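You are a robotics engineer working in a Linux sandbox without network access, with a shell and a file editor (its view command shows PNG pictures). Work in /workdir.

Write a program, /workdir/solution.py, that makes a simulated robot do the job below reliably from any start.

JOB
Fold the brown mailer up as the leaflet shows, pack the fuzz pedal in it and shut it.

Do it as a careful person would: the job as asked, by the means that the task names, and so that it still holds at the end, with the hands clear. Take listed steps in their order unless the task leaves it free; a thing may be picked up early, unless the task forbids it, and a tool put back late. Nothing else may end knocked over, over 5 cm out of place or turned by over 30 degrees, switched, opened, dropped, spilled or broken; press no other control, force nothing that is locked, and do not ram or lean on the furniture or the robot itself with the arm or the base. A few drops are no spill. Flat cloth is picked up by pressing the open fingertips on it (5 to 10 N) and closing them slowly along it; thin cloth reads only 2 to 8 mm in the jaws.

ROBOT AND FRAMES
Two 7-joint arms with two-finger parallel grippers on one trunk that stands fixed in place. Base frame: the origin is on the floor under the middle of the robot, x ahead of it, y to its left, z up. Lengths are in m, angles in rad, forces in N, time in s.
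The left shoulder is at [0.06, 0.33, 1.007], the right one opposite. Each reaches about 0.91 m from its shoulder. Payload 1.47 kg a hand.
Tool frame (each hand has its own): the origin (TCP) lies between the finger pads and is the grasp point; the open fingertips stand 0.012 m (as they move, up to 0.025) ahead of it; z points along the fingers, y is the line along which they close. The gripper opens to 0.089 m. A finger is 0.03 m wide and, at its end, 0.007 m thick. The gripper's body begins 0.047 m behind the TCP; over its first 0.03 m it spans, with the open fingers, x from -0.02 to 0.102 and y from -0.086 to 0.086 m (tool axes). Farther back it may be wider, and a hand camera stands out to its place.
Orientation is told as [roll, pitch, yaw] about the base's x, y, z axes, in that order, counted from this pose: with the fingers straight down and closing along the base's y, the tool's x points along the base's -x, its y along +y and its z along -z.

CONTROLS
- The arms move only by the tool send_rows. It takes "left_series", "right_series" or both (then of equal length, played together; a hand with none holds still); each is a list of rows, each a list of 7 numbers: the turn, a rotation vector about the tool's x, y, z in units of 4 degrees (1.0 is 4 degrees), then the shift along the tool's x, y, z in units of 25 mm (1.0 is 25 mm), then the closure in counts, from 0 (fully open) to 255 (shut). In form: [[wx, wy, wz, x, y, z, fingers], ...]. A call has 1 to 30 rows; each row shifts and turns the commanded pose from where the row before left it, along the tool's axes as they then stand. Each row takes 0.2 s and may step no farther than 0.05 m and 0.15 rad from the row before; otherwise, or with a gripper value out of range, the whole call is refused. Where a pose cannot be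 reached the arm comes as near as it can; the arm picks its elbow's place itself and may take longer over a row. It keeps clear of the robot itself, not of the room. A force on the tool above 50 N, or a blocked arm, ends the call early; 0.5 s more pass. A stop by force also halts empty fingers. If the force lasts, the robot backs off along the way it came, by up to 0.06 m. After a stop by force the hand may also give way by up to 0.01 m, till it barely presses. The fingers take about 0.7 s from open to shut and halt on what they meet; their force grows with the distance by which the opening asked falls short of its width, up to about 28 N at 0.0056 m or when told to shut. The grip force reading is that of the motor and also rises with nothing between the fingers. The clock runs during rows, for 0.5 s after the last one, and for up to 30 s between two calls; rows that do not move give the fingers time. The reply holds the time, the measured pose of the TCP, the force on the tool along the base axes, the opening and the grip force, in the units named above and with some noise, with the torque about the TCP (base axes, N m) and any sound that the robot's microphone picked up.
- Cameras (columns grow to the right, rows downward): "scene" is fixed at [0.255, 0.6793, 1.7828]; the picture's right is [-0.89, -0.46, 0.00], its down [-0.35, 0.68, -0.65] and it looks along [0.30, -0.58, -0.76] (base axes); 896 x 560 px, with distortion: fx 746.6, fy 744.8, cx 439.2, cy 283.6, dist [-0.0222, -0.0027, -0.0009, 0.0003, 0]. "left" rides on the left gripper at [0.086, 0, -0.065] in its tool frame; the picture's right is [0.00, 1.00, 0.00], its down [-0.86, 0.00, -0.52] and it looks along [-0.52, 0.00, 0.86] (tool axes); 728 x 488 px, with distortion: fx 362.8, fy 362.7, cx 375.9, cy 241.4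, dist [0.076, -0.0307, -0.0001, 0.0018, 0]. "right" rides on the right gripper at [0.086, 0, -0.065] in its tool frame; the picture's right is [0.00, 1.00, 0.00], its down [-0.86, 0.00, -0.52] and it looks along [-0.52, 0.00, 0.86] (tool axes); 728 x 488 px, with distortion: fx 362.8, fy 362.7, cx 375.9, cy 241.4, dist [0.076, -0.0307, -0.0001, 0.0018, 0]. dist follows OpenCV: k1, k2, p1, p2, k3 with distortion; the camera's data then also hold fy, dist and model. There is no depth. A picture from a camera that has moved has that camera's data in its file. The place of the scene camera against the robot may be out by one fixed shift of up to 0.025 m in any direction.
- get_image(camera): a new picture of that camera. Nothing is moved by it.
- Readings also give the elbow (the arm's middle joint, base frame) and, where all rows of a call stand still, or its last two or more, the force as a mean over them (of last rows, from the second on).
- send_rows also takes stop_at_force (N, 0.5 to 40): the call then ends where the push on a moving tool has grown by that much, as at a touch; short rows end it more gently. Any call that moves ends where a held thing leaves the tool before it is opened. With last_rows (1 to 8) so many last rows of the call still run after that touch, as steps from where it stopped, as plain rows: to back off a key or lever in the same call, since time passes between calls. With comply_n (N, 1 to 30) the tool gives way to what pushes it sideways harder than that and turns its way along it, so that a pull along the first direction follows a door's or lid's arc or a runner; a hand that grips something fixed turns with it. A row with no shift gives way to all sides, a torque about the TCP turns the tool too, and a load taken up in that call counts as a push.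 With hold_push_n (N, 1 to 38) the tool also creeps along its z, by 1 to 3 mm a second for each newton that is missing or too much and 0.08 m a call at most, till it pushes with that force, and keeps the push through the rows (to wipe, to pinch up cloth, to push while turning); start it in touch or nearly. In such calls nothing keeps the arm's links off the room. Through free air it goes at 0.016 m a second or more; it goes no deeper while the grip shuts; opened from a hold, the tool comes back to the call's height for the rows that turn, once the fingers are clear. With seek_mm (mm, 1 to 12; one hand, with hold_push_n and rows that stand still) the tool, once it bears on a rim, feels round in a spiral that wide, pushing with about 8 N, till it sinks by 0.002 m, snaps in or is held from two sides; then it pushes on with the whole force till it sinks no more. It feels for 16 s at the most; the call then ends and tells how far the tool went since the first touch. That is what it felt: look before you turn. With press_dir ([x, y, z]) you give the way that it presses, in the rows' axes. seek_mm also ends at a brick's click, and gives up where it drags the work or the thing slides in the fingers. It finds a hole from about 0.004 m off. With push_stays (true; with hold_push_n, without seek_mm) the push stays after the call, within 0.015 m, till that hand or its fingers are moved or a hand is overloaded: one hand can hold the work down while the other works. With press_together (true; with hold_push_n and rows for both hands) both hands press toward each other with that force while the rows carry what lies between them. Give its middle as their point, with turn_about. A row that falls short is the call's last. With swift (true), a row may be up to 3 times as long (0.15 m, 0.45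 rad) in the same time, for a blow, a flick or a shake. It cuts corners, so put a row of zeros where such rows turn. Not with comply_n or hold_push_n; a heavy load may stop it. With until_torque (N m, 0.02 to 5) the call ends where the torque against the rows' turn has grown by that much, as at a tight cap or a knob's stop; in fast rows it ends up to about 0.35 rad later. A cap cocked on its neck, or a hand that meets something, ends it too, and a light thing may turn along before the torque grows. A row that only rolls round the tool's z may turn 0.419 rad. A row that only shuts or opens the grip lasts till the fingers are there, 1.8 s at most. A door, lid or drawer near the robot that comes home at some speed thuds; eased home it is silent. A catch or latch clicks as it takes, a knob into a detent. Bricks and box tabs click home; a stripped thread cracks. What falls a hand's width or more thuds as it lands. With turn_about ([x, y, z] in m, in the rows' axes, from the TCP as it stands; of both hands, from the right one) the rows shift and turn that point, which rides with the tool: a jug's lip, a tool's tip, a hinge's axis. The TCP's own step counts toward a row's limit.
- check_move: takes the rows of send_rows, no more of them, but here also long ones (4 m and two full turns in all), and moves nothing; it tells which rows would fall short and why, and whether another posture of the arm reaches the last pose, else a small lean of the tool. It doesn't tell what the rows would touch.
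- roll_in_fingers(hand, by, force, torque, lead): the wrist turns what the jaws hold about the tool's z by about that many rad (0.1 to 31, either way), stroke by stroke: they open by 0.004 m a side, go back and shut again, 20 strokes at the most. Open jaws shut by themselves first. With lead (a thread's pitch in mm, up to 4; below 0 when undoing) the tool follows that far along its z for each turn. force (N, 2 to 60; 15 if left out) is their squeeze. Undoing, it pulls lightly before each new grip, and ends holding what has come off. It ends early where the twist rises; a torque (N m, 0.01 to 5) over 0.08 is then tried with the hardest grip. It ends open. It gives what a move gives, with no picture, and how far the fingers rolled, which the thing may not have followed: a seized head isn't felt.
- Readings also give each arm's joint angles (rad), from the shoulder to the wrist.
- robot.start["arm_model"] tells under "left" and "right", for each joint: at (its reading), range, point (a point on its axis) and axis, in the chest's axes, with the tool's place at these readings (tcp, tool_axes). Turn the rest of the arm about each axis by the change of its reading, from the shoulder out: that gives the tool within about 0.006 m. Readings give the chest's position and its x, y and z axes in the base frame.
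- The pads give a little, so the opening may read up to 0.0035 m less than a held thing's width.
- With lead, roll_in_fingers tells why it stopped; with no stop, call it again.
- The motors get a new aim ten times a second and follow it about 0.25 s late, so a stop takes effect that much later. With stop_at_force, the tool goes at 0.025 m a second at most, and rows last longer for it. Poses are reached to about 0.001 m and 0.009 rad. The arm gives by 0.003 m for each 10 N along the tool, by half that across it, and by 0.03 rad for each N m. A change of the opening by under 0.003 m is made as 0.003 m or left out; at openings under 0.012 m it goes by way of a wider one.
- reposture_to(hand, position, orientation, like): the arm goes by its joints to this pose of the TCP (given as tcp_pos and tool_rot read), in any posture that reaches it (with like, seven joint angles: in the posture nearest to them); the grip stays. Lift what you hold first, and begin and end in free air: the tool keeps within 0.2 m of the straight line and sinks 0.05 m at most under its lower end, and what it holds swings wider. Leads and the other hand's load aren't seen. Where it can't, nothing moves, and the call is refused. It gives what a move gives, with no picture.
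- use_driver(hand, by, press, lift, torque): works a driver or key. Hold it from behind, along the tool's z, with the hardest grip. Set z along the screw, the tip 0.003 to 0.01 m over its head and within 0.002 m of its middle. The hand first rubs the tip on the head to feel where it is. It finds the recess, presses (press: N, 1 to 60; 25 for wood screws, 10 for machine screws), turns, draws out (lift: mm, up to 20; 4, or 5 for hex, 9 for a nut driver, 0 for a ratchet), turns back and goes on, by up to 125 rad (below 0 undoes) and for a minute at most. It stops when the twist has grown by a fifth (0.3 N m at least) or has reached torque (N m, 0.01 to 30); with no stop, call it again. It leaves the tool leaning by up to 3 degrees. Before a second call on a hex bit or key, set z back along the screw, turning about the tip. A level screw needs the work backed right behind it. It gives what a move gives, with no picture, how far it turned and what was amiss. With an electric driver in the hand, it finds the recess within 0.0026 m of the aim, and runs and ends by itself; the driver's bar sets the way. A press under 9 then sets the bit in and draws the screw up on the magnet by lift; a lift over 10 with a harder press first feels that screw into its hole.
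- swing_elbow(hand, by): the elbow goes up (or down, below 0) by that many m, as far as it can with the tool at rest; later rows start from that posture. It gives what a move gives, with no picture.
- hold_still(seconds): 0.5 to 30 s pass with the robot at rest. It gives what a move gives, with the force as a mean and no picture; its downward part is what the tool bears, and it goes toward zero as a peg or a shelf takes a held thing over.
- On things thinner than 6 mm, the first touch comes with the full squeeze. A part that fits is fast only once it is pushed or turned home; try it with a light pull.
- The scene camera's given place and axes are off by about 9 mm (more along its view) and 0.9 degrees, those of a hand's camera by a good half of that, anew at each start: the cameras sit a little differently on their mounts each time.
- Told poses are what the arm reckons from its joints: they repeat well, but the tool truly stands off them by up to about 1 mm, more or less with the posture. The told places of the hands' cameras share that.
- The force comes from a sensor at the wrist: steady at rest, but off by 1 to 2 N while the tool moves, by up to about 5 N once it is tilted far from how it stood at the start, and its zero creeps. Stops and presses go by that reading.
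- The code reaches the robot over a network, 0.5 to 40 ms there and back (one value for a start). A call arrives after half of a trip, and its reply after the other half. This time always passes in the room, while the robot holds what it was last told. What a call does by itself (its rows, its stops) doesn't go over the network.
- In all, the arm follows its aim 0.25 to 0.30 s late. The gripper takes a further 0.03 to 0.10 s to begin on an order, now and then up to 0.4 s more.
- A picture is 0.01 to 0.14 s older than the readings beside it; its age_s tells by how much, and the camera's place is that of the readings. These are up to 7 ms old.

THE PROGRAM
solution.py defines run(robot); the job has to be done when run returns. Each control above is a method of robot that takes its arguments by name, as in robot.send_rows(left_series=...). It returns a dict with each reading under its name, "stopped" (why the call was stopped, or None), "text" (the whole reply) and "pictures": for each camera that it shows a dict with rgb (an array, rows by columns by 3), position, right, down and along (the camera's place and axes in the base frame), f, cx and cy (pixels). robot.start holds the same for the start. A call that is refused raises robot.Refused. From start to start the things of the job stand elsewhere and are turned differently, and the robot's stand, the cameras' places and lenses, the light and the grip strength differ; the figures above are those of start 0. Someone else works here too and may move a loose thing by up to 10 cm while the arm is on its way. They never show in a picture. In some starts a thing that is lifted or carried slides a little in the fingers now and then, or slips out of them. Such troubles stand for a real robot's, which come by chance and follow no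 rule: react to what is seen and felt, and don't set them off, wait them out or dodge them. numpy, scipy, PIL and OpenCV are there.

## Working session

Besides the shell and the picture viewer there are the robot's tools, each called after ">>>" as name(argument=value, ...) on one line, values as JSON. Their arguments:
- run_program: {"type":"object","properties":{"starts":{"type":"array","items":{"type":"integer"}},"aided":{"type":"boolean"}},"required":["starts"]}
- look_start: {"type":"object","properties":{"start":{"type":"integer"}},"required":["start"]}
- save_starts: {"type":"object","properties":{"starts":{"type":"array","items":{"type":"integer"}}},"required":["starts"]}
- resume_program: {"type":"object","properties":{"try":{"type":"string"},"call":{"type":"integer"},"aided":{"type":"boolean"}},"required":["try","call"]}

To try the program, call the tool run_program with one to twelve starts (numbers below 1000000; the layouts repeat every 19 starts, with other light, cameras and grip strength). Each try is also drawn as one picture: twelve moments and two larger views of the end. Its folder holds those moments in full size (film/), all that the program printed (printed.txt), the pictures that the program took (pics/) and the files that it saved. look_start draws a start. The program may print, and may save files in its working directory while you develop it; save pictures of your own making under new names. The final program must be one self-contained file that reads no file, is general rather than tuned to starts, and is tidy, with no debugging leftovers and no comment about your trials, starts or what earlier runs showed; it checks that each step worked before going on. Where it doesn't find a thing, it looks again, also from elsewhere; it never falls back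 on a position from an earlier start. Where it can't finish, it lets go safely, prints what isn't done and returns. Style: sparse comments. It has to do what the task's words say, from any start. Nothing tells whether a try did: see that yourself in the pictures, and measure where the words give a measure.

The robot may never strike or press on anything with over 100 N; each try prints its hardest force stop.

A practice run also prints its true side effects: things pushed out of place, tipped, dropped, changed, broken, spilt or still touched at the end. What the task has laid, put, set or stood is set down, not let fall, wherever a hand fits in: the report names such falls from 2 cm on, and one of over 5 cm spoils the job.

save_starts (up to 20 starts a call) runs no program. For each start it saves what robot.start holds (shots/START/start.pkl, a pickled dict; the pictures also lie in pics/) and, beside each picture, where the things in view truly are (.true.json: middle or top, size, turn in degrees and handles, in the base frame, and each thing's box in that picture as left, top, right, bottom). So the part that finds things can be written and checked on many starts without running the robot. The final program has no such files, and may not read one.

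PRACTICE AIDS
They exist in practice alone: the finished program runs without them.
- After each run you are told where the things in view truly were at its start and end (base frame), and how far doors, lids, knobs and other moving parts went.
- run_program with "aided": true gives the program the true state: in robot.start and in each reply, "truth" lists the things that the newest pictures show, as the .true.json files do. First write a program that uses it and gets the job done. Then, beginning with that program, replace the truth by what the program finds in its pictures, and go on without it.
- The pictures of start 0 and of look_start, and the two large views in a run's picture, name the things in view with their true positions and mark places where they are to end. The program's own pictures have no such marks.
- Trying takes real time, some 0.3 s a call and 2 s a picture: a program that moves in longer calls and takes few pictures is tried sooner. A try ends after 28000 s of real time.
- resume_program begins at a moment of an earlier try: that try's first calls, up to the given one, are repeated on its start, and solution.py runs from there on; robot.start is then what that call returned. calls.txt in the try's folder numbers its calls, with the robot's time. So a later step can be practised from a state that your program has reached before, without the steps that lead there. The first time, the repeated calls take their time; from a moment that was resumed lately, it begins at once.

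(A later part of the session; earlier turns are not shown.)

```bash
cd /workdir; cat src/a_base.py src/d_job.py
```

```text
import re

import cv2
import numpy as np
from scipy.optimize import least_squares
from scipy.spatial.transform import Rotation

X, Y, Z = np.eye(3)
DOWN = np.diag([-1.0, 1.0, -1.0])
LEFT, RIGHT = -1, 1
HAND = {LEFT: 'left', RIGHT: 'right'}
OPEN = 88.9


class Trouble(Exception):
    pass


def vec(*a):
    return np.array(a, float)


def norm(v):
    return float(np.linalg.norm(v))


def unit(v):
    return np.asarray(v, float) / norm(v)


def sin(a):
    return np.sin(np.radians(a))


def cos(a):
    return np.cos(np.radians(a))


def wrap(a):
    return (a + 180) % 360 - 180


def spin(v):
    a = norm(v) + 1e-12
    K = np.array([[0, -v[2], v[1]], [v[2], 0, -v[0]], [-v[1], v[0], 0]]) / a
    return np.eye(3) + np.sin(a) * K + (1 - np.cos(a)) * K @ K


def turn(axis, a):
    return spin(np.asarray(axis, float) * np.radians(a))


def rotvec(R):
    return Rotation.from_matrix(R).as_rotvec()


def axes(z, x):
    z = unit(z)
    x = unit(x - z * (x @ z))
    return np.column_stack([x, np.cross(z, x), z])


def lean(du, dv, camera):
    """Tool axes for a hand that leans by du, dv degrees from upright, its camera on the given side."""
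    return axes(-vec(sin(du) / cos(du), sin(dv) / cos(dv), 1), camera)


def upright(R):
    k = np.cross(R[:, 2], -Z)
    return spin(k / (norm(k) + 1e-12) * np.arccos(np.clip(-R[2, 2], -1, 1))) @ R


def ahead(width):
    """How far the fingertips stand ahead of the TCP at this opening, in mm."""
    return np.sqrt(55.0 ** 2 - (width / 2 - 9.0) ** 2) - 29.74


def backed(pose, mm):
    return pose[0] - pose[1][:, 2] * mm / 1000, pose[1], pose[2]


def raised(pose, mm):
    return pose[0] + Z * mm / 1000, pose[1], pose[2]


class Frame:
    """A frame in the base frame. Places in it are in mm."""

    def __init__(self, origin, R):
        self.origin, self.R = np.asarray(origin, float), R

    @property
    def yaw(self):
        return float(np.degrees(np.arctan2(self.R[1, 0], self.R[0, 0])))

    def at(self, p):
        return self.origin + np.asarray(p, float) @ self.R.T / 1000

    def local(self, p):
        return (np.asarray(p, float) - self.origin) @ self.R * 1000

    def moved(self, shift, R=np.eye(3), about=(0, 0, 0)):
        return Frame(self.at(np.add(shift, about) - R @ about), self.R @ R)

    def tool(self, tip, R, width=0):
        R = self.R @ R
        return self.at(tip) - R[:, 2] * ahead(width) / 1000, R, width


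class Arm:
    def __init__(self, model, chest):
        self.at, self.range = np.array(model['at']), np.array(model['range'])
        self.point = np.array(model['point']) + chest
        self.axis = np.array([unit(a) for a in model['axis']])
        self.tcp = np.array(model['tcp']) + chest
        self.R = Rotation.from_matrix(np.array(model['tool_axes']).T).as_matrix()

    def forward(self, q):
        R, t, points, dirs = np.eye(3), np.zeros(3), [], []
        for axis, point, angle in zip(self.axis, self.point, q - self.at):
            points.append(R @ point + t)
            dirs.append(R @ axis)
            step = spin(axis * angle)
            t, R = t + R @ (point - step @ point), R @ step
        return R @ self.tcp + t, R @ self.R, np.array(points), np.array(dirs)

    def follow(self, q, pose):
        """Joint angles near q for the pose. The last joint may pass its limits."""
        q = np.array(q, float)
        for _ in range(10):
            p, R, points, dirs = self.forward(q)
            error = np.r_[pose[0] - p, 0.3 * rotvec(pose[1] @ R.T)]
            if np.abs(error).max() < 1e-4:
                break
            J = np.vstack([np.cross(dirs, p - points).T, 0.3 * dirs.T])
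            step = J.T @ np.linalg.solve(J @ J.T + 1e-4 * np.eye(6), error)
            q += step * min(1, 0.3 / np.abs(step).max())
            q[:6] = np.clip(q[:6], self.range[:6, 0], self.range[:6, 1])
        return q


class Bot:
    """Moves the hands through poses (TCP, tool axes, opening in mm)."""

    def __init__(self, robot):
        self.robot, self.state = robot, robot.start
        chest = np.array(self.state['chest position'])
        self.arm = {s: Arm(self.state['arm_model'][h], chest) for s, h in HAND.items()}
        self.aim = {s: self.pose(s) for s in HAND}

    def read(self, side, name):
        return np.array(self.state[f'{HAND[side]}_{name}'])

    def width(self, side):
        return 1000 * float(self.read(side, 'grip_width'))

    def force(self, side):
        return self.read(side, 'contact_force')

    def pose(self, side):
        R = Rotation.from_euler('xyz', self.read(side, 'tool_rot')).as_matrix() @ DOWN
        return self.read(side, 'tcp_pos'), R, self.width(side)

    def path(self, side, way, speed=0.2, rate=0.65):
        path = [self.aim[side]]
        for p, R, width in way:
            p0, R0, width0 = path[-1]
            rv = rotvec(R0.T @ R)
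            n = int(max(norm(p - p0) / speed, norm(rv) / rate) / 0.2 - 1e-6) + 1
            path += [(p0 + (p - p0) * t, R0 @ spin(rv * t), width0 + (width - width0) * t)
                     for t in np.arange(1, n + 1) / n]
        return path[1:]

    def rows(self, side, path):
        rows = []
        for (p0, R0, _), (p, R, width) in zip([self.aim[side]] + path, path):
            rows.append(np.r_[np.degrees(rotvec(R0.T @ R)) / 4, (p - p0) @ R0 / 0.025,
                              np.clip(255 * (1 - width / OPEN), 0, 255)].tolist())
        return {HAND[side] + '_series': rows}

    def move(self, side, *way, speed=0.2, rate=0.65, rest=0, touch=None, carrying=False):
        """Returns whether a touch, if one was asked for, ended the move."""
        path = self.path(side, way, speed, rate)
        path += path[-1:] * rest
        while path:
            part, options = path[:30], {'stop_at_force': touch} if touch else {}
            self.state = self.robot.send_rows(**self.rows(side, part), **options)
            stopped = self.state['stopped'] or ('out of reach' if 'short by' in self.state['text'] else '')
            if not stopped:
                self.aim[side], path = part[-1], path[30:]
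                continue
            row = re.search(r'in row (\d+)', stopped)
            done = int(row[1]) if row else len(part)
            self.aim[side] = (*self.pose(side)[:2], part[done - 1][2])
            if 'left the tool' in stopped and not carrying:
                path = self.path(side, path[done:] or part[-1:], 0.24, 0.74)
            elif touch and 'as much as was asked' in stopped:
                return True
            else:
                raise Trouble(f'the {HAND[side]} hand was stopped: {stopped}')
        return False

    def grip(self, side, width):
        p, R, now = self.aim[side]
        self.move(side, (p, R, width), rest=2 + int(abs(width - now) / 25))

    def possible(self, side, way):
        return 'short' not in self.robot.check_move(**self.rows(side, way[:30]))['text']

    def round_way(self, side, goal, then=()):
        """Waypoints to the goal, turning the way that leaves the wrist room for the poses to follow."""
        p0, R0, _ = self.aim[side]
        p, R, width = goal
        quat = Rotation.from_matrix(R @ R0.T).as_quat()
        twist = wrap(np.degrees(2 * np.arctan2(quat[2], quat[3])))
        ways = []
        for a in (twist, twist - np.copysign(360, twist)):
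            n = int(abs(a) / 25) + 2
            tilt = rotvec(R0.T @ turn(Z, -a) @ R)
            way = [(p0 + (p - p0) * t, turn(Z, a * t) @ R0 @ spin(tilt * t), width) for t in np.arange(1, n + 1) / n]
            q, rolls = self.read(side, 'joint angles'), []
            for pose in way + list(then):
                q = self.arm[side].follow(q, pose)
                rolls.append(abs(q[6]))
            ways.append((max(2.9, *rolls[n - 1:]), way))
        ways = [way for _, way in sorted(ways, key=lambda w: w[0])]
        return next((way for way in ways if self.possible(side, way + list(then))), ways[0])


FINGER = np.array([(x, s * np.interp(d, [0, 2, 9, 12], [4.5, 6, 6, 12]), -d)
                   for d in range(46) for x in (-15, 15) for s in (-1, 1)])


def behind(hinge, out, up, length, angle, R, lap):
    """Place of the shut fingertips where they bear on the back of a flap that stands at this angle."""
    along, back = out * cos(angle) + up * sin(angle), out * sin(angle) - up * cos(angle)
    z, finger = R[:, 2], FINGER @ R.T
    if z @ back > 0:
        away = unit(np.cross(np.cross(along, back), z))
        away *= np.sign(away @ (back + along))
        return hinge + length * along + lap * z + 1.5 * back - away * (finger[FINGER[:, 2] == -round(lap)] @ away).min()
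    over = finger @ along <= lap
    return hinge + (length - lap) * along + back * (1.5 - (finger[over] @ back).min())


def upward(angle):
    """Direction of the lid, or of its tuck flap, at this angle forward from upright."""
    return vec(0, -sin(angle), cos(angle))


LID_HINGE = vec(0, 44, 56.5)


class Job:
    def __init__(self, robot):
        self.bot = Bot(robot)
        self.eyes = Eyes(self.bot)
        self.box, self.fold = None, {}

    def see(self, *sides):
        self.box, self.fold = self.eyes.mailer(self, sides)

    # Moves that the steps share

    def parked(self, side, R, width=0):
        return self.box.at((200 * side, 10, 195)), upright(R), width

    def viewpoints(self, side):
        if upright(self.bot.aim[side][1])[:, 0] @ self.box.R[:, 1] < -0.9:
            return [self.box.tool((u * side, v, 235), lean(0, 0, -Y), 70) for u, v in ((150, -10), (50, 0))]
        return [self.box.tool((u * side, v, 235), lean(0, 0, side * X), 70) for u, v in ((90, -40), (70, 70))]

    def reach(self, side, pose, back=50, via=(), then=()):
        way = [*via, backed(pose, back)]
        self.bot.move(side, *self.bot.round_way(side, self.parked(side, *pose[1:]), [*way, pose, *then]), *way)
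        if back:
            self.bot.move(side, pose, speed=0.08)

    def withdraw(self, side, back=50, via=()):
        pose = backed(self.bot.aim[side], back)
        self.bot.move(side, pose, speed=0.1)
        self.bot.move(side, *via, self.parked(side, pose[1], pose[2]))

    def press(self, side, u, v, R, z=3, deep=8, width=0):
        z -= (FINGER @ R.T)[:, 2].min()
        self.bot.move(side, self.box.tool((u, v, z + 12), R, width), speed=0.1)
        self.bot.move(side, self.box.tool((u, v, z - deep), R, width), speed=0.04, rest=2)

    def hold_down(self, side, u, v, R):
        self.reach(side, self.box.tool((u, v, 60), R), back=0)
        self.press(side, u, v, R)

    def let_up(self, side):
        self.bot.move(side, raised(self.bot.aim[side], 25), speed=0.06)
        self.withdraw(side, 70)

    def wall_pose(self, side, angle, width=0, box=None, height=28):
        tip = vec(30 * side, -44 - height * cos(angle), 1.5 + height * sin(angle))
        return (box or self.box).tool(tip, turn(X, 90 - angle) @ lean(25 * side, 0, side * X), width)

    def pinch(self, side, width=34, height=28):
        self.reach(side, self.wall_pose(side, self.fold['front'], width, height=height), back=70)
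        self.bot.move(side, self.wall_pose(side, self.fold['front'], height=height), speed=0.02, rest=4)
        if not 0.8 < self.bot.width(side) < 5:
            raise Trouble('the front wall is not in the fingers')

    def unpinch(self, side, width=24):
        self.bot.grip(side, width)
        self.withdraw(side, 70)

    def sweep(self, side, hinge, out, inward, R, end, radius):
        """Pushes a small flap round its hinge with the fingertips, and lets it spring back."""
        def pose(a):
            along, back = out * cos(a) + inward * sin(a), out * sin(a) - inward * cos(a)
            r = radius + np.interp(a, [30, 80], [7, 0])
            return self.box.tool(hinge + r * along + back * (1.5 - (FINGER[:48] @ R.T @ back).min()), R)
        self.reach(side, pose(-20))
        self.bot.move(side, *map(pose, range(-15, end + 1, 5)), speed=0.06, rest=2)
        self.bot.move(side, *map(pose, range(end, 69, -10)), speed=0.1)
        self.withdraw(side, 60)

    # The steps

    def square_up(self):
        goal = self.eyes.work_place()
        for _ in range(12):
            shift, angle = self.box.local(goal.origin) * (1, 1, 0), wrap(goal.yaw - self.box.yaw)
            miss = goal.local(self.box.origin)
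            if abs(miss[0]) < 15 and abs(miss[1]) < 4 and abs(angle) < 3:
                return
            part = min(1, 130 / (norm(shift) + 1), 50 / (abs(angle) + 0.1))
            shift, angle = shift * part, angle * part
            spot = vec(0, 25, 0) - 0.3 * shift * (1, 0.8, 0)
            spot[1] = max(spot[1], 10)
            shift = shift + turn(Z, angle) @ spot - spot
            side = LEFT if self.box.at(spot)[1] > 0.02 else RIGHT
            table = Frame(self.box.at(spot), turn(Z, -90))
            end = table.local(self.box.at(spot + shift / 0.7))
            def pose(t, z):
                return table.tool(end * t + z * Z, turn(Z, angle / 0.45 * (t - 0.5)) @ lean(0, 0, Y), OPEN)
            self.bot.move(side, *self.bot.round_way(side, pose(0, 150)), pose(0, 15))
            self.bot.move(side, pose(0, -1.5), speed=0.04, rest=1)
            self.bot.move(side, *[pose(t, -1.5) for t in np.linspace(0.2, 1, 5)], speed=0.06, rate=0.5, rest=1)
            self.bot.move(side, pose(1, 15), speed=0.04)
            self.bot.move(side, pose(1, 200))
            self.see(side)
            self.bot.move(side, self.eyes.aside(side))
        raise Trouble("the blank could not be slid to the table's edge")

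    def crease_back(self):
        """The front is lifted from the table's edge while the back wall is held down, so the lid ends raised."""
        self.hold_down(LEFT, -30, 78, lean(-35, 18, Y))
        box, R = self.box, lean(0, -30, X)
        def pose(a):
            return box.tool(behind(vec(0, 44, 1.5), -Y, Z, 143.5, a, R, 18), R)
        self.reach(RIGHT, box.tool((0, -135, 30), R), back=0, via=[box.tool((20, -70, 130), lean(0, -10, X))])
        self.bot.move(RIGHT, box.tool((0, -130, -22), R), pose(-3), speed=0.1)
        self.bot.move(RIGHT, *map(pose, range(0, 91, 5)), speed=0.1, rest=2)
        self.bot.move(RIGHT, *map(pose, range(85, 29, -5)), speed=0.15)
        R = lean(20, 0, X)
        self.bot.move(RIGHT, box.tool((0, -115, 90), lean(0, -20, X)), box.tool((20, -100, 150), lean(10, -5, X)),
                      box.tool((70, -10, 150), R))
        self.let_up(LEFT)
        self.bot.move(RIGHT, box.tool((45, 18, 60), R))
        self.press(RIGHT, 45, 18, R, deep=4)

    def fold_front(self):
        self.hold_down(LEFT, -45, 20, lean(-40, 0, -Y))
        self.let_up(RIGHT)
        self.see(RIGHT)
        box = self.box
        def pose(a):
            R = lean(np.interp(a, [80, 110], [0, 10]), np.interp(a, [80, 110], [-30, -25]), X)
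            return box.tool(behind(vec(15, -44, 1.5), -Y, Z, 55.5, a, R, 14), R)
        R = lean(0, -30, X)
        self.reach(RIGHT, box.tool((15, -128, 30), R), back=0, via=[box.tool((35, -70, 130), lean(0, -10, X))])
        self.bot.move(RIGHT, box.tool((15, -123, -22), R), pose(-8), speed=0.1)
        self.bot.move(RIGHT, *map(pose, range(-5, 151, 5)), speed=0.06, rest=2)
        self.bot.move(RIGHT, *map(pose, range(145, 59, -10)), speed=0.1)
        self.withdraw(RIGHT, 20, via=[box.tool((40, -80, 130), lean(10, -10, X))])

    def fold_back(self):
        R = lean(-40, 0, -Y)
        self.bot.move(LEFT, self.box.tool((-45, 20, 20), R), speed=0.06)
        self.bot.move(LEFT, self.box.tool((-120, -5, 50), R), speed=0.1)
        self.press(LEFT, -120, -5, R)
        self.see(RIGHT)
        box, R, start = self.box, lean(25, 0, X), round(self.fold['back'])
        def pose(a):
            return box.tool(behind(vec(0, 44, 1.5), Y, Z, 186, a, R, 22), R)
        first = pose(start - 6)
        clear = first[0] + 0.015 * box.R[:, 1], *first[1:]
        self.reach(RIGHT, first, back=0, via=[backed(clear, 70), clear])
        self.bot.move(RIGHT, *map(pose, range(start, 146, 5)), pose(148), speed=0.1, rest=2)
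        self.bot.move(RIGHT, *map(pose, range(140, 59, -10)), speed=0.15)
        self.withdraw(RIGHT, 60)

    def bring_in(self):
        self.see(RIGHT)
        self.pinch(RIGHT)
        self.let_up(LEFT)
        goal = self.eyes.work_place()
        self.box = goal.moved((0, max(20, 1000 * (0.44 - goal.origin[0])), 0))
        self.bot.move(RIGHT, self.wall_pose(RIGHT, self.fold['front']), speed=0.06)

    def fold_ears(self, side):
        for end, wall in ((-1, 'front'), (1, 'back')):
            hinge = vec(72 * side, end * (44 + 15 * cos(self.fold[wall])), 15)
            self.sweep(side, hinge, side * X, -end * Y, lean(52 * side, 0, -Y), 150, 27)

    def swap(self, side, **how):
        """The hand on this side takes over the front wall."""
        self.unpinch(-side)
        self.see(side)
        self.pinch(side, **how)

    def roll(self, side, far):
        box, wall = self.box, self.fold['front']
        tilt = np.degrees(np.arcsin(50 / (far + 194)))
        lifted = box.moved((0, 0, 2), turn(Y, -side * tilt), (-side * far, 0, 0))
        def pose(a):
            R = lean(side * np.interp(a, [40, 90], [35, 20]), 0, -Y)
            return box.tool(behind(vec(75.5 * side, 0, 1.5), side * X, Z, 119, a, R, np.interp(a, [20, 60], [28, 20])), R)
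        def jaws(u, z, width):
            return box.tool(((u + width / 2) * side, -3, z), lean(0, -12, -Y), width)
        self.reach(side, box.tool((228 * side, 0, 14), lean(35 * side, 0, -Y)))
        self.bot.move(-side, self.wall_pose(-side, wall, box=lifted), speed=0.05, rest=2)
        self.bot.move(side, pose(20), speed=0.08)
        self.bot.move(-side, self.wall_pose(-side, wall), speed=0.04, rest=1)
        self.bot.move(side, *map(pose, range(25, 61, 5)), speed=0.08)
        self.bot.move(-side, self.wall_pose(-side, 90), speed=0.03, rate=0.3)
        self.fold['front'] = 90
        self.bot.move(side, *map(pose, range(65, 96, 5)), speed=0.08, rest=1)
        self.bot.move(side, box.tool((62 * side, -3, 100), lean(15 * side, -12, -Y)), jaws(45, 88, 0), speed=0.05)
        self.bot.move(side, *[jaws(45, 88, w) for w in range(5, 51, 5)], rest=2)
        self.bot.move(side, jaws(38, 72, 50), jaws(38, 57, 50), jaws(40, 45, 50), jaws(42, 35, 48), speed=0.03, rest=1)
        self.bot.move(side, jaws(48, 25, 38), jaws(56, 22, 26), jaws(62, 22, 16), jaws(72.5, 22, 0), speed=0.012, rest=4)
        width = self.bot.width(side)
        self.bot.move(side, jaws(60, 22, 25), rest=3)
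        self.bot.move(side, jaws(60, 72, 25), speed=0.1)
        if not 7 < width < 11.5:
            raise Trouble(f'the {HAND[side]} wall is not rolled over')
        self.seat(side)

    def seat(self, side):
        """Presses the rolled wall down, so that its tab goes home in the slot."""
        def top(z):
            return self.box.tool((72 * side, 0, z), lean(15 * side, -5, -Y))
        self.bot.move(side, top(72), rest=3)
        self.bot.move(side, top(51), speed=0.02, rest=2)
        self.withdraw(side, 40)

    def square_back(self, side):
        box, R = self.box, lean(25 * side, 0, side * X)
        def pose(a):
            return box.tool(behind(vec(25 * side, 44, 1.5), Y, Z, 186, a, R, 22), R)
        self.reach(side, pose(58), via=[box.tool((150 * side, 150, 215), R)])
        self.bot.move(side, *map(pose, range(60, 101, 5)), speed=0.06, rest=2)
        self.bot.move(side, *map(pose, range(95, 69, -5)), speed=0.1)
        self.withdraw(side, 50)

    def open_lid(self, side):
        box = self.box
        def pose(a):
            R = lean(20 * side, np.interp(a, [0, 60], [-15, -5]), -Y)
            length = np.interp(a, [20, 60], [131, 105])
            return box.tool(behind(LID_HINGE + 25 * side * X, -Y, Z, length, 90 + a, R, 20), R)
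        self.reach(side, pose(-25), back=30)
        self.bot.move(side, *map(pose, range(-20, 91, 5)), speed=0.08, rest=2)
        self.bot.move(side, *map(pose, range(90, 29, -10)), speed=0.1)
        self.withdraw(side, 60)

    def pack(self):
        side, pedal = RIGHT, self.eyes.pedal()
        if abs(wrap(pedal.yaw + 60)) > 90:
            pedal = pedal.moved((0, 0, 0), turn(Z, 180))
        R = lean(0, 0, X)
        self.bot.move(side, *self.bot.round_way(side, pedal.tool((0, 0, 150), R, 70)), pedal.tool((0, 0, 70), R, 70))
        self.bot.move(side, pedal.tool((0, 0, 16), R, 70), speed=0.06)
        self.bot.move(side, pedal.tool((0, 0, 16), R, 46), rest=2)
        p, Rw, _ = self.bot.aim[side]
        self.bot.move(side, (p, Rw, 0), rest=3)
        def inside(z, width=0):
            return (*self.box.tool((0, -2, z), R, 46)[:2], width)
        beside = self.box.tool((140, -2, 95), R, 46)[:2] + (0,)
        self.bot.move(side, raised(self.bot.aim[side], 20), speed=0.05, carrying=True)
        self.bot.move(side, beside, inside(95), speed=0.1, carrying=True)
        self.bot.move(side, inside(30), speed=0.05, carrying=True)
        self.bot.move(side, inside(14), speed=0.02, touch=3, carrying=True)
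        self.bot.grip(side, 52)
        self.withdraw(side, 90)

    def fold_tuck(self, side):
        box, lid = self.box, self.fold['lid']
        def pose(a, width=0):
            along = upward(lid + a)
            return box.tool(LID_HINGE + 85 * upward(lid) + 27 * along + 44 * side * X, axes(-side * X, -along), width)
        self.reach(side, pose(0, 44), back=60, then=[pose(55), pose(105)])
        self.bot.move(side, pose(0), speed=0.02, rest=4)
        self.bot.move(side, *map(pose, range(5, 106, 5)), rate=0.5, rest=2)
        self.bot.move(side, *map(pose, range(95, 54, -10)))
        self.bot.grip(side, 24)
        self.withdraw(side, 70)

    def fold_wing(self, side):
        """A fingertip pushes the wing up, then the jaws press it flat against the lid."""
        box, lid, out = self.box, self.fold['lid'], side * X
        def place(a, give):
            along, inward = upward(lid + give), upward(lid + give + 90)
            return LID_HINGE + 64.5 * out + 36 * along, inward, axes(-sin(80) * out - cos(80) * along, along)
        def push(a):
            hinge, inward, R = place(a, np.interp(a, [0, 20, 50, 85], [0, 24, 24, 12]))
            back = out * sin(a) - inward * cos(a)
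            edge = hinge + 28 * (out * cos(a) + inward * sin(a))
            return box.tool(edge + back * (1.5 - (FINGER[:48] @ R.T @ back).min()), R)
        def jaws(a, width=None):
            hinge, inward, R = place(a, np.interp(a, [85, 120], [12, 0]))
            front = 28 * sin(a) - 1.5 * cos(a)
            width = front + np.interp(a, [120, 150], [22, 1.5]) if width is None else width
            return box.tool(hinge + (28 * cos(a) + 1.5 * sin(a) + 2) * out + (front - width / 2) * inward, R, width)
        self.reach(side, push(-25), back=40)
        self.bot.move(side, *map(push, range(-20, 86, 5)), speed=0.06)
        self.bot.move(side, *[jaws(85, w) for w in range(0, 50, 5)], jaws(85), rest=2)
        self.bot.move(side, *map(jaws, range(90, 171, 5)), speed=0.02, rest=2)
        self.bot.move(side, (*jaws(176)[:2], 0), speed=0.02, rest=4)
        self.bot.move(side, *map(jaws, range(160, 74, -10)), speed=0.04)
        self.withdraw(side, 50)

    def shut(self):
        """The rear finger brings the lid down, while the front one keeps the tuck flap bent in."""
        box, hold = self.box, lean(-14, 0, -X)
        self.reach(LEFT, box.tool((-82, -2, 75), hold, 56))
        self.bot.move(LEFT, box.tool((-82, -2, 50), hold, 56), speed=0.02, rest=2)
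        def jaws(rear, across, width):
            R = turn(across, -12) @ axes(np.cross(X, across), X)
            return box.tool(rear + across * width / 2 + 25 * X - 15 * R[:, 0], R, width)
        def pushing(lid, tilt, width):
            across = upward(90 + tilt)
            if lid < 10:
                return jaws(LID_HINGE + 85 * upward(lid) + 11 * upward(180 + tilt) - 1.5 * across, across, width)
            outer = upward(lid - 90)
            rear = LID_HINGE + np.interp(lid, [10, 45], [74, 63]) * upward(lid) + 1.5 * outer
            return jaws(rear + outer * max(0, 6 * across @ outer), across, width)
        def tucking(lid, tuck, radius):
            rear = LID_HINGE + 63 * upward(lid) + 1.5 * upward(lid - 90)
            front = LID_HINGE + 85 * upward(lid) + radius * upward(lid + tuck) + 1.5 * upward(lid + tuck - 90)
            return jaws(rear, unit(front - rear), norm(front - rear))
        start = round(self.fold['lid'])
        self.reach(RIGHT, pushing(start - 10, 0, 62), back=70)
        self.bot.move(RIGHT, *[pushing(a, 0, np.interp(a, [0, 35], [62, 76])) for a in range(start, 46, 5)], speed=0.08)
        self.bot.move(RIGHT, tucking(47, 40, 42), speed=0.03, rest=2)
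        self.bot.move(RIGHT, *[tucking(47, a, np.interp(a, [60, 116], [38, 28])) for a in range(48, 117, 4)], speed=0.02, rest=3)
        self.bot.move(RIGHT, *[tucking(a, 116, np.interp(a, [47, 67], [28, 21])) for a in range(49, 68, 2)], speed=0.02, rest=1)
        self.bot.move(RIGHT, pushing(68, 20, 44), speed=0.02, rest=2)
        self.bot.move(RIGHT, *[pushing(a, np.interp(a, [68, 85], [20, 0]), 44) for a in range(70, 97, 2)], speed=0.02, rest=3)
        self.bot.move(RIGHT, raised(self.bot.aim[RIGHT], 25), speed=0.02)
        self.withdraw(RIGHT, 50)
        self.let_up(LEFT)

    def make_tray(self):
        self.crease_back()
        self.fold_front()
        self.fold_back()
        self.bring_in()
        self.fold_ears(LEFT)
        self.swap(LEFT)
        self.fold_ears(RIGHT)
        self.roll(RIGHT, 194)
        self.swap(RIGHT)
        self.roll(LEFT, 77)
        self.square_back(LEFT)
        self.open_lid(LEFT)

    def finish_a(self):
        self.pack()
        self.see(RIGHT)
        self.pinch(RIGHT, width=16, height=41)
        self.fold_tuck(LEFT)
        self.fold_wing(LEFT)
        self.unpinch(RIGHT, 12)
        self.see(LEFT)
        self.pinch(LEFT, width=16, height=41)
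        self.fold_wing(RIGHT)
        self.unpinch(LEFT, 12)

    def finish(self):
        self.unpinch(RIGHT)
        self.see(RIGHT)
        self.finish_a()
        self.see(RIGHT)
        self.shut()
```

```bash
cd /workdir; cat src/b_see.py src/c_eyes.py
```

```text
# Tones, as the mean of green and blue over red
BROWN, ORANGE = 0.76, 0.45


def both_sides(half):
    return half + [(-u, v) for u, v in half[::-1]]


def slab(outline, height):
    """Lower and upper rim of a flat piece, with a point every few mm."""
    corners = np.array(outline, float)
    rim = np.vstack([np.linspace(a, b, int(norm(b - a) / 5) + 1, endpoint=False)
                     for a, b in zip(corners, np.roll(corners, -1, 0))])
    return np.array([np.c_[rim, np.full(len(rim), z)] for z in (0, height)])


def blank_panels():
    """For each panel: the one it hangs on, its crease (point, direction) and its shape on the flat blank, in mm.
    The first axis runs to the right, the second toward the lid."""
    panels = {
        'floor': (None, (0, 0), X, both_sides([(75.5, -44), (75.5, 44)])),
        'front': ('floor', (0, -44), -X, both_sides([(4, -89.8), (8.7, -93.5), (10.7, -99.7), (73.3, -99.7), (73.3, -44)])),
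        'back': ('floor', (0, 44), X, both_sides([(73.3, 44), (73.3, 99)])),
        'lid': ('back', (0, 99), X, both_sides([(66, 99), (66, 184)])),
        'tuck': ('lid', (0, 184), X, both_sides([(60.7, 184), (60.7, 212), (58.5, 220.5), (53, 227.6), (46, 231.7), (38, 233.3)]))}
    ear = [(72.3, 47.5), (113.1, 47.5), (113.1, 81.4), (87, 97), (72.3, 97.8)]
    right = {
        'outer wall': ('floor', 75.5, [(75.5, -46.1), (131, -46.1), (131, 46.1), (75.5, 46.1)]),
        'wall top': ('outer wall', 131, [(131, -44), (137.2, -44), (137.2, 44), (131, 44)]),
        'inner wall': ('wall top', 137.2, [(137.2, -41.7), (191.4, -39.1), (191.4, -10), (194, -8), (194, 8),
                                           (191.4, 10), (191.4, 39.1), (137.2, 41.7)]),
        'front ear': ('front', 72.3, [(u, -v) for u, v in ear]),
        'back ear': ('back', 72.3, ear),
        'wing': ('lid', 64.5, [(64.5, 101), (76, 103.9), (87, 109.8), (97, 118.3), (105, 128.4), (111.3, 139),
                               (111.3, 162), (64.5, 178.7)])}
    for side in HAND:
        for name, (parent, crease, outline) in right.items():
            panels[name, side] = ((parent, side) if parent in right else parent, (side * crease, 0), -side * Y,
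                                  [(side * u, v) for u, v in outline])
    return {name: (parent, vec(*point, 1.5), axis, slab(outline, 3)) for name, (parent, point, axis, outline) in panels.items()}


PANELS = blank_panels()
CREASES = list(PANELS)[1:]
PEDAL = slab(both_sides([(42, -22), (46, -18), (46, 18), (42, 22)]), 29)


def frame_of(state):
    return Frame((state['x'], state['y'], state['z']), turn(Z, state['yaw']))


def mailer_shape(state):
    frames, shape = {None: frame_of(state)}, []
    for name, (parent, point, axis, rims) in PANELS.items():
        frames[name] = frames[parent].moved((0, 0, 0), turn(axis, state.get(name, 0)), point)
        shape.append(frames[name].at(rims))
    return shape


def pedal_shape(state):
    return [frame_of(state).at(PEDAL)]


def sample(image, at, outside=0):
    at = np.clip(at, -9, 9999).astype(np.float32)
    return cv2.remap(image, at[..., 0], at[..., 1], cv2.INTER_LINEAR, borderValue=outside)


class Shot:
    """A picture of a hand's camera, with white as 1. The errors of the camera's mount are part of a state."""

    def __init__(self, side, picture, white):
        self.side, self.picture = side, picture
        rgb = np.float32(picture['rgb'] / white)
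        fine = cv2.GaussianBlur(rgb, (0, 0), 0.6)
        self.red, self.rest = fine[..., 0], fine[..., 1:].mean(2)
        self.rgb = cv2.GaussianBlur(rgb, (0, 0), 1.0) + 0.01
        r, g, b = np.moveaxis(self.rgb, 2, 0)
        self.cool = (g + b) / (2 * r)
        self.orange = np.float32((self.cool < ORANGE + 0.1) & (g > 1.35 * b) & (r > 0.3))
        self.blue = np.float32((b > 1.3 * r) & (b > 1.08 * g) & (b > 0.25))
        self.brown = np.float32((self.cool > ORANGE + 0.1) & (self.cool < BROWN + 0.05) & (g > b) & (r > 0.15))
        self.votes = self.brown - ((self.cool > 0.94) & (b > 0.3))

    def camera(self, state):
        error = np.array([state[self.side, i] for i in range(6)])
        R = np.column_stack([self.picture[name] for name in ('right', 'down', 'along')])
        return self.picture['position'] + R @ error[:3], R @ spin(error[3:])

    def project(self, points, state):
        picture, (position, R) = self.picture, self.camera(state)
        x, y, z = np.moveaxis((points - position) @ R, -1, 0)
        x, y = (np.clip(a / np.maximum(z, 0.01), -1.4, 1.4) for a in (x, y))
        k1, k2, p1, p2, k3 = picture['dist']
        r2 = np.minimum(x * x + y * y, 2)
        scale = 1 + r2 * (k1 + r2 * (k2 + r2 * k3))
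        u, v = x * scale + 2 * p1 * x * y + p2 * (r2 + 2 * x * x), y * scale + p1 * (r2 + 2 * y * y) + 2 * p2 * x * y
        return np.stack([picture['f'] * u + picture['cx'], picture['fy'] * v + picture['cy']], -1)

    def cover(self, shape, state):
        mask = np.zeros(self.red.shape, np.uint8)
        for rims in shape:
            low, high = self.project(rims, state)
            for t in np.linspace(0, 1, int(np.clip(np.abs(high - low).max(), 2, 40))):
                cv2.fillPoly(mask, [np.int32(8 * (low + t * (high - low)))], 1, shift=3)
        return mask

    def conflict(self, shape, state):
        """How much mat shows inside the shape, and how much card just outside it."""
        mask = self.cover(shape, state)
        inner, near, far = cv2.erode(mask, np.ones((5, 5))), *(cv2.dilate(mask, np.ones((n, n))) for n in (7, 27))
        return ((self.blue * inner).sum() + (self.brown * (far - near)).sum()) / ((far - near).sum() + 1)

    def edges(self, shape, state, tone, reach):
        """Points of the shape's outline, their outward directions, and how far out the picture has that edge."""
        mask = self.cover(shape, state)
        own = (mask > 0) & (np.abs(self.cool - tone) < 0.12)
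        if own.sum() < 200:
            return np.zeros((3, 0), int), np.zeros((0, 2)), np.zeros(0)
        level, contrast = np.median(self.red[own]), self.rest - np.median(self.cool[own]) * self.red
        starts = np.cumsum([0] + [rims.shape[1] for rims in shape])
        first = np.arange(starts[-1])
        second = first + 1
        second[starts[1:] - 1] = starts[:-1]
        at = self.project(np.concatenate(shape, 1), state)
        along = (at[:, second] - at[:, first]).mean(0)
        long = np.linalg.norm(along, axis=1) > 1.2
        first, second, along = (np.concatenate([a[long], b[long]]) for a, b in ((first, first), (second, second), (along, -along)))
        out = along[:, ::-1] * (1, -1) / np.linalg.norm(along, axis=1)[:, None]
        rim = ((at[1, first] - at[0, first]) * out).sum(1) > 0
        points = np.array([rim, first, second])
        middle = (at[points[0], first] + at[points[0], second]) / 2
        free = sample(mask, middle[:, None] + out[:, None] * vec(2, 3.5, 5)[:, None], 1).max(1) == 0
        points, out, middle = points[:, free], out[free], middle[free]
        if not free.any():
            return points, out, np.zeros(0)
        steps = np.arange(-reach - 2.5, reach + 2.6, 0.5)
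        line = sample(contrast, middle[:, None] + out[:, None] * steps[:, None], np.nan)
        line = np.lib.stride_tricks.sliding_window_view(line, 11, axis=1)
        inner, outer = line[..., 0], line[..., -1]
        good = (outer > 0.12 * level) & (np.abs(inner) < 0.35 * outer)
        score = np.where(good, (line[..., 6] - line[..., 4]) / (1 + (steps[5:-5] / reach) ** 2), 0)
        best = score.argmax(1)
        line = line[np.arange(len(best)), best]
        share = (line - line[:, :1]) / np.maximum(line[:, -1:] - line[:, :1], 1e-3)
        offset = steps[5:-5][best] + 2.75 - 0.5 * share.sum(1)
        return points, out, np.where(score.max(1) > 0.02 * level, offset, np.nan)


def fit(shots, shape_of, tone, state, spread, reaches=(16, 10, 6, 4, 3, 3)):
    """Fits the outline to the pictures by the values named in spread. Also gives how many of its points then agree."""
    state, names, sigma = dict(state), list(spread), np.array(list(spread.values()), float)
    prior = np.array([state[name] for name in names])

    def across(state):
        points, parts = np.concatenate(shape_of(state), 1), []
        for shot, ((rim, first, second), out, _) in zip(shots, found):
            parts.append((shot.project((points[rim, first] + points[rim, second]) / 2, state) * out).sum(1))
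        return np.concatenate(parts)[seen]

    for reach in reaches:
        shape = shape_of(state)
        found = [shot.edges(shape, state, tone, reach) for shot in shots]
        offset = np.concatenate([edge[2] for edge in found])
        seen = np.isfinite(offset)
        now, offset = across(state), offset[seen]
        J = np.column_stack([(across({**state, name: state[name] + 0.01 * s}) - now) * 100 for name, s in zip(names, sigma)])
        drift, step = (np.array([state[name] for name in names]) - prior) / sigma, np.zeros(len(names))
        for _ in range(6):
            weight = 0.4 / (1 + ((offset - J @ step) / (reach / 4)) ** 2) ** 2
            step = np.linalg.solve(J.T * weight @ J + np.eye(len(names)), J.T * weight @ offset - drift)
        state.update(zip(names, prior + (drift + step) * sigma))
    return state, int((np.abs(offset - J @ step) < 1.2).sum())


MOUNTS = {(side, i): 0.005 if i < 3 else 0.01 for side in HAND for i in range(6)}
PLACE = {'x': 0.01, 'y': 0.01, 'yaw': 3}


def plane(xs, ys, z):
    return np.stack(np.broadcast_arrays(xs[:, None], ys[None], z), -1)


class Eyes:
    """Keeps what is known of the mailer (its place and the angles of its creases), the pedal and the table."""

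    def __init__(self, robot):
        self.robot, self.white, self.calibrated = robot, {}, False
        # The table's height starts as a guess: it is fitted to the pictures and then felt.
        self.state = {'x': 0.55, 'y': 0.05, 'z': 0.73, 'yaw': 0, **dict.fromkeys([*CREASES, *MOUNTS], 0)}
        self.pedal = self.mat = self.edge = None

    def shoot(self, side):
        picture = self.robot.get_image(camera=HAND[side])['pictures'][HAND[side]]
        if side not in self.white:
            rgb = cv2.GaussianBlur(np.float32(picture['rgb']), (0, 0), 1.0)
            self.white[side] = np.median(rgb[rgb.min(2) >= np.percentile(rgb.min(2), 93)], 0)
        return Shot(side, picture, self.white[side])

    def from_above(self, shots, name, grid):
        return np.array([sample(getattr(shot, name), shot.project(grid, self.state)) for shot in shots])

    def search(self, shots, radius):
        """The likeliest places of the mailer, folded as it is, within this radius of where it was."""
        shape = mailer_shape({**self.state, 'x': 0, 'y': 0, 'yaw': 0})
        points = np.concatenate([0.8 * rims[1] + 0.2 * rims[1].mean(0) for rims in shape])[::8]
        votes = [cv2.GaussianBlur(shot.votes, (0, 0), 3) for shot in shots]

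        def ranked(x, y, yaws, radius, step):
            steps = np.arange(-radius, radius + step / 2, step)
            spots, rows = plane(x + steps, y + steps, 0).reshape(-1, 3), []
            for yaw in yaws:
                cloud = spots[:, None] + points @ turn(Z, yaw).T
                score = sum(sample(v, shot.project(cloud, self.state)).sum(1) for shot, v in zip(shots, votes))
                rows.append((score.max(), *spots[score.argmax(), :2], yaw))
            return sorted(rows, reverse=True)

        rough = ranked(self.state['x'], self.state['y'], range(0, 360, 10), radius, 0.02)[:6]
        fine = [ranked(x, y, yaw + np.arange(-6, 7, 3), 0.02, 0.005)[0] for _, x, y, yaw in rough]
        return [{**self.state, 'x': x, 'y': y, 'yaw': wrap(yaw)} for _, x, y, yaw in fine]

    def settle(self, shots, state, doubt, spread):
        for name in doubt:
            def score(angle):
                shape = mailer_shape({**state, name: angle})
                return sum((shot.cover(shape, state) * shot.votes).sum() for shot in shots) - 3 * abs(angle - state[name])
            state = {**state, name: max([state[name], *range(-60 if name == 'lid' else 0, 121, 6)], key=score)}
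        state, agree = fit(shots, mailer_shape, BROWN, state, {**PLACE, **spread, **dict.fromkeys(doubt, 8)})
        conflict = np.mean([shot.conflict(mailer_shape(state), state) for shot in shots])
        return agree / len(shots) * max(0, 1 - 4 * conflict), state

    def find_mailer(self, shots, doubt=(), radius=0.14):
        """Updates the state, the creases in doubt from scratch. Returns whether the pictures bear it out."""
        spread = {name: 3 if self.state[name] else 0.5 for name in CREASES}
        if not self.calibrated:
            spread.update(MOUNTS, z=0.0002 if self.mat else 0.02)
        fits = [self.settle(shots, self.state, doubt, spread)] if self.mat else []
        if not fits or fits[0][0] < 60:
            fits += [self.settle(shots, state, doubt, spread) for state in self.search(shots, radius)]
        quality, state = max(fits, key=lambda f: f[0])
        if quality > 25:
            self.state = {**state, **{name: 0 for name in CREASES if not self.state[name] and name not in doubt}}
        self.quality = quality
        return quality > 25

    def calibrate(self, shots):
        state, agree = fit(shots, mailer_shape, BROWN, self.state, {**PLACE, **MOUNTS})
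        self.calibrated = max(shot.conflict(mailer_shape(state), state) for shot in shots) < 0.1 and agree > 60 * len(shots)
        if self.calibrated:
            self.state = state
            self.find_edge(shots)

    def find_mat(self, shots):
        xs, ys = (self.state[name] + np.arange(-0.6, 0.6, 0.002) for name in 'xy')
        grid = plane(xs, ys, self.state['z'])
        blue = cv2.morphologyEx(np.uint8(self.from_above(shots, 'blue', grid).max(0) > 0.5), cv2.MORPH_OPEN, np.ones((5, 5)))
        both = blue.copy()
        for rims in mailer_shape(self.state):
            cv2.fillPoly(both, [np.int32((rims[0, :, 1::-1] - (ys[0], xs[0])) / 0.002)], 1)
        labels = cv2.connectedComponents(cv2.dilate(both, np.ones((5, 5))))[1]
        spots = grid[(labels == labels[300, 300]) & (blue > 0), :2]
        if len(spots) > 10000:
            self.mat = np.percentile(spots, [0.1, 99.9], axis=0).tolist()
        return self.mat and self.find_edge(shots)

    def find_edge(self, shots):
        """The table's near edge is where the pale strip in front of the mat ends."""
        (front, right), (_, left) = self.mat
        xs, ends = front - np.arange(0.006, 0.08, 0.0005), []
        for strips in self.from_above(shots, 'rgb', plane(xs, np.arange(right, left, 0.004), self.state['z'] - 0.002)):
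            pale = strips[:8].mean(0) + 1e-3
            other = np.abs(strips / pale - 1).max(2) > 0.14
            good = (pale.min(1) > 0.6) & (pale.min(1) > 0.9 * pale.max(1)) & other.any(0) & (strips.max(2).min(0) > 0)
            ends += xs[other.argmax(0)[good]].tolist()
        if len(ends) > 10:
            self.edge = float(np.median(ends))
        return self.edge

    def find_pedal(self, shots):
        (front, right), (back, left) = self.mat
        grid = plane(np.arange(front - 0.05, back + 0.12, 0.002), np.arange(right - 0.08, left + 0.08, 0.002), self.state['z'] + 0.02)
        blobs = []
        for orange in self.from_above(shots, 'orange', grid):
            mask = cv2.morphologyEx(np.uint8(orange > 0.5), cv2.MORPH_CLOSE, np.ones((5, 5)))
            _, labels, stats, _ = cv2.connectedComponentsWithStats(cv2.morphologyEx(mask, cv2.MORPH_OPEN, np.ones((7, 7))))
            blobs += [grid[labels == i, :2] for i in range(1, len(stats)) if 400 < stats[i, 4] < 3000]
        fits = []
        for blob in blobs:
            (x, y), (a, b), yaw = cv2.minAreaRect(np.float32(blob))
            start = {**self.state, 'x': x, 'y': y, 'yaw': yaw + 90 * (b > a)}
            fits.append(fit(shots, pedal_shape, ORANGE, start, {'x': 0.01, 'y': 0.01, 'yaw': 10}))
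        state, agree = max(fits, key=lambda f: f[1], default=(None, 0))
        self.agree = agree
        if agree > 12:
            self.pedal = frame_of(state)
        return agree > 12
```

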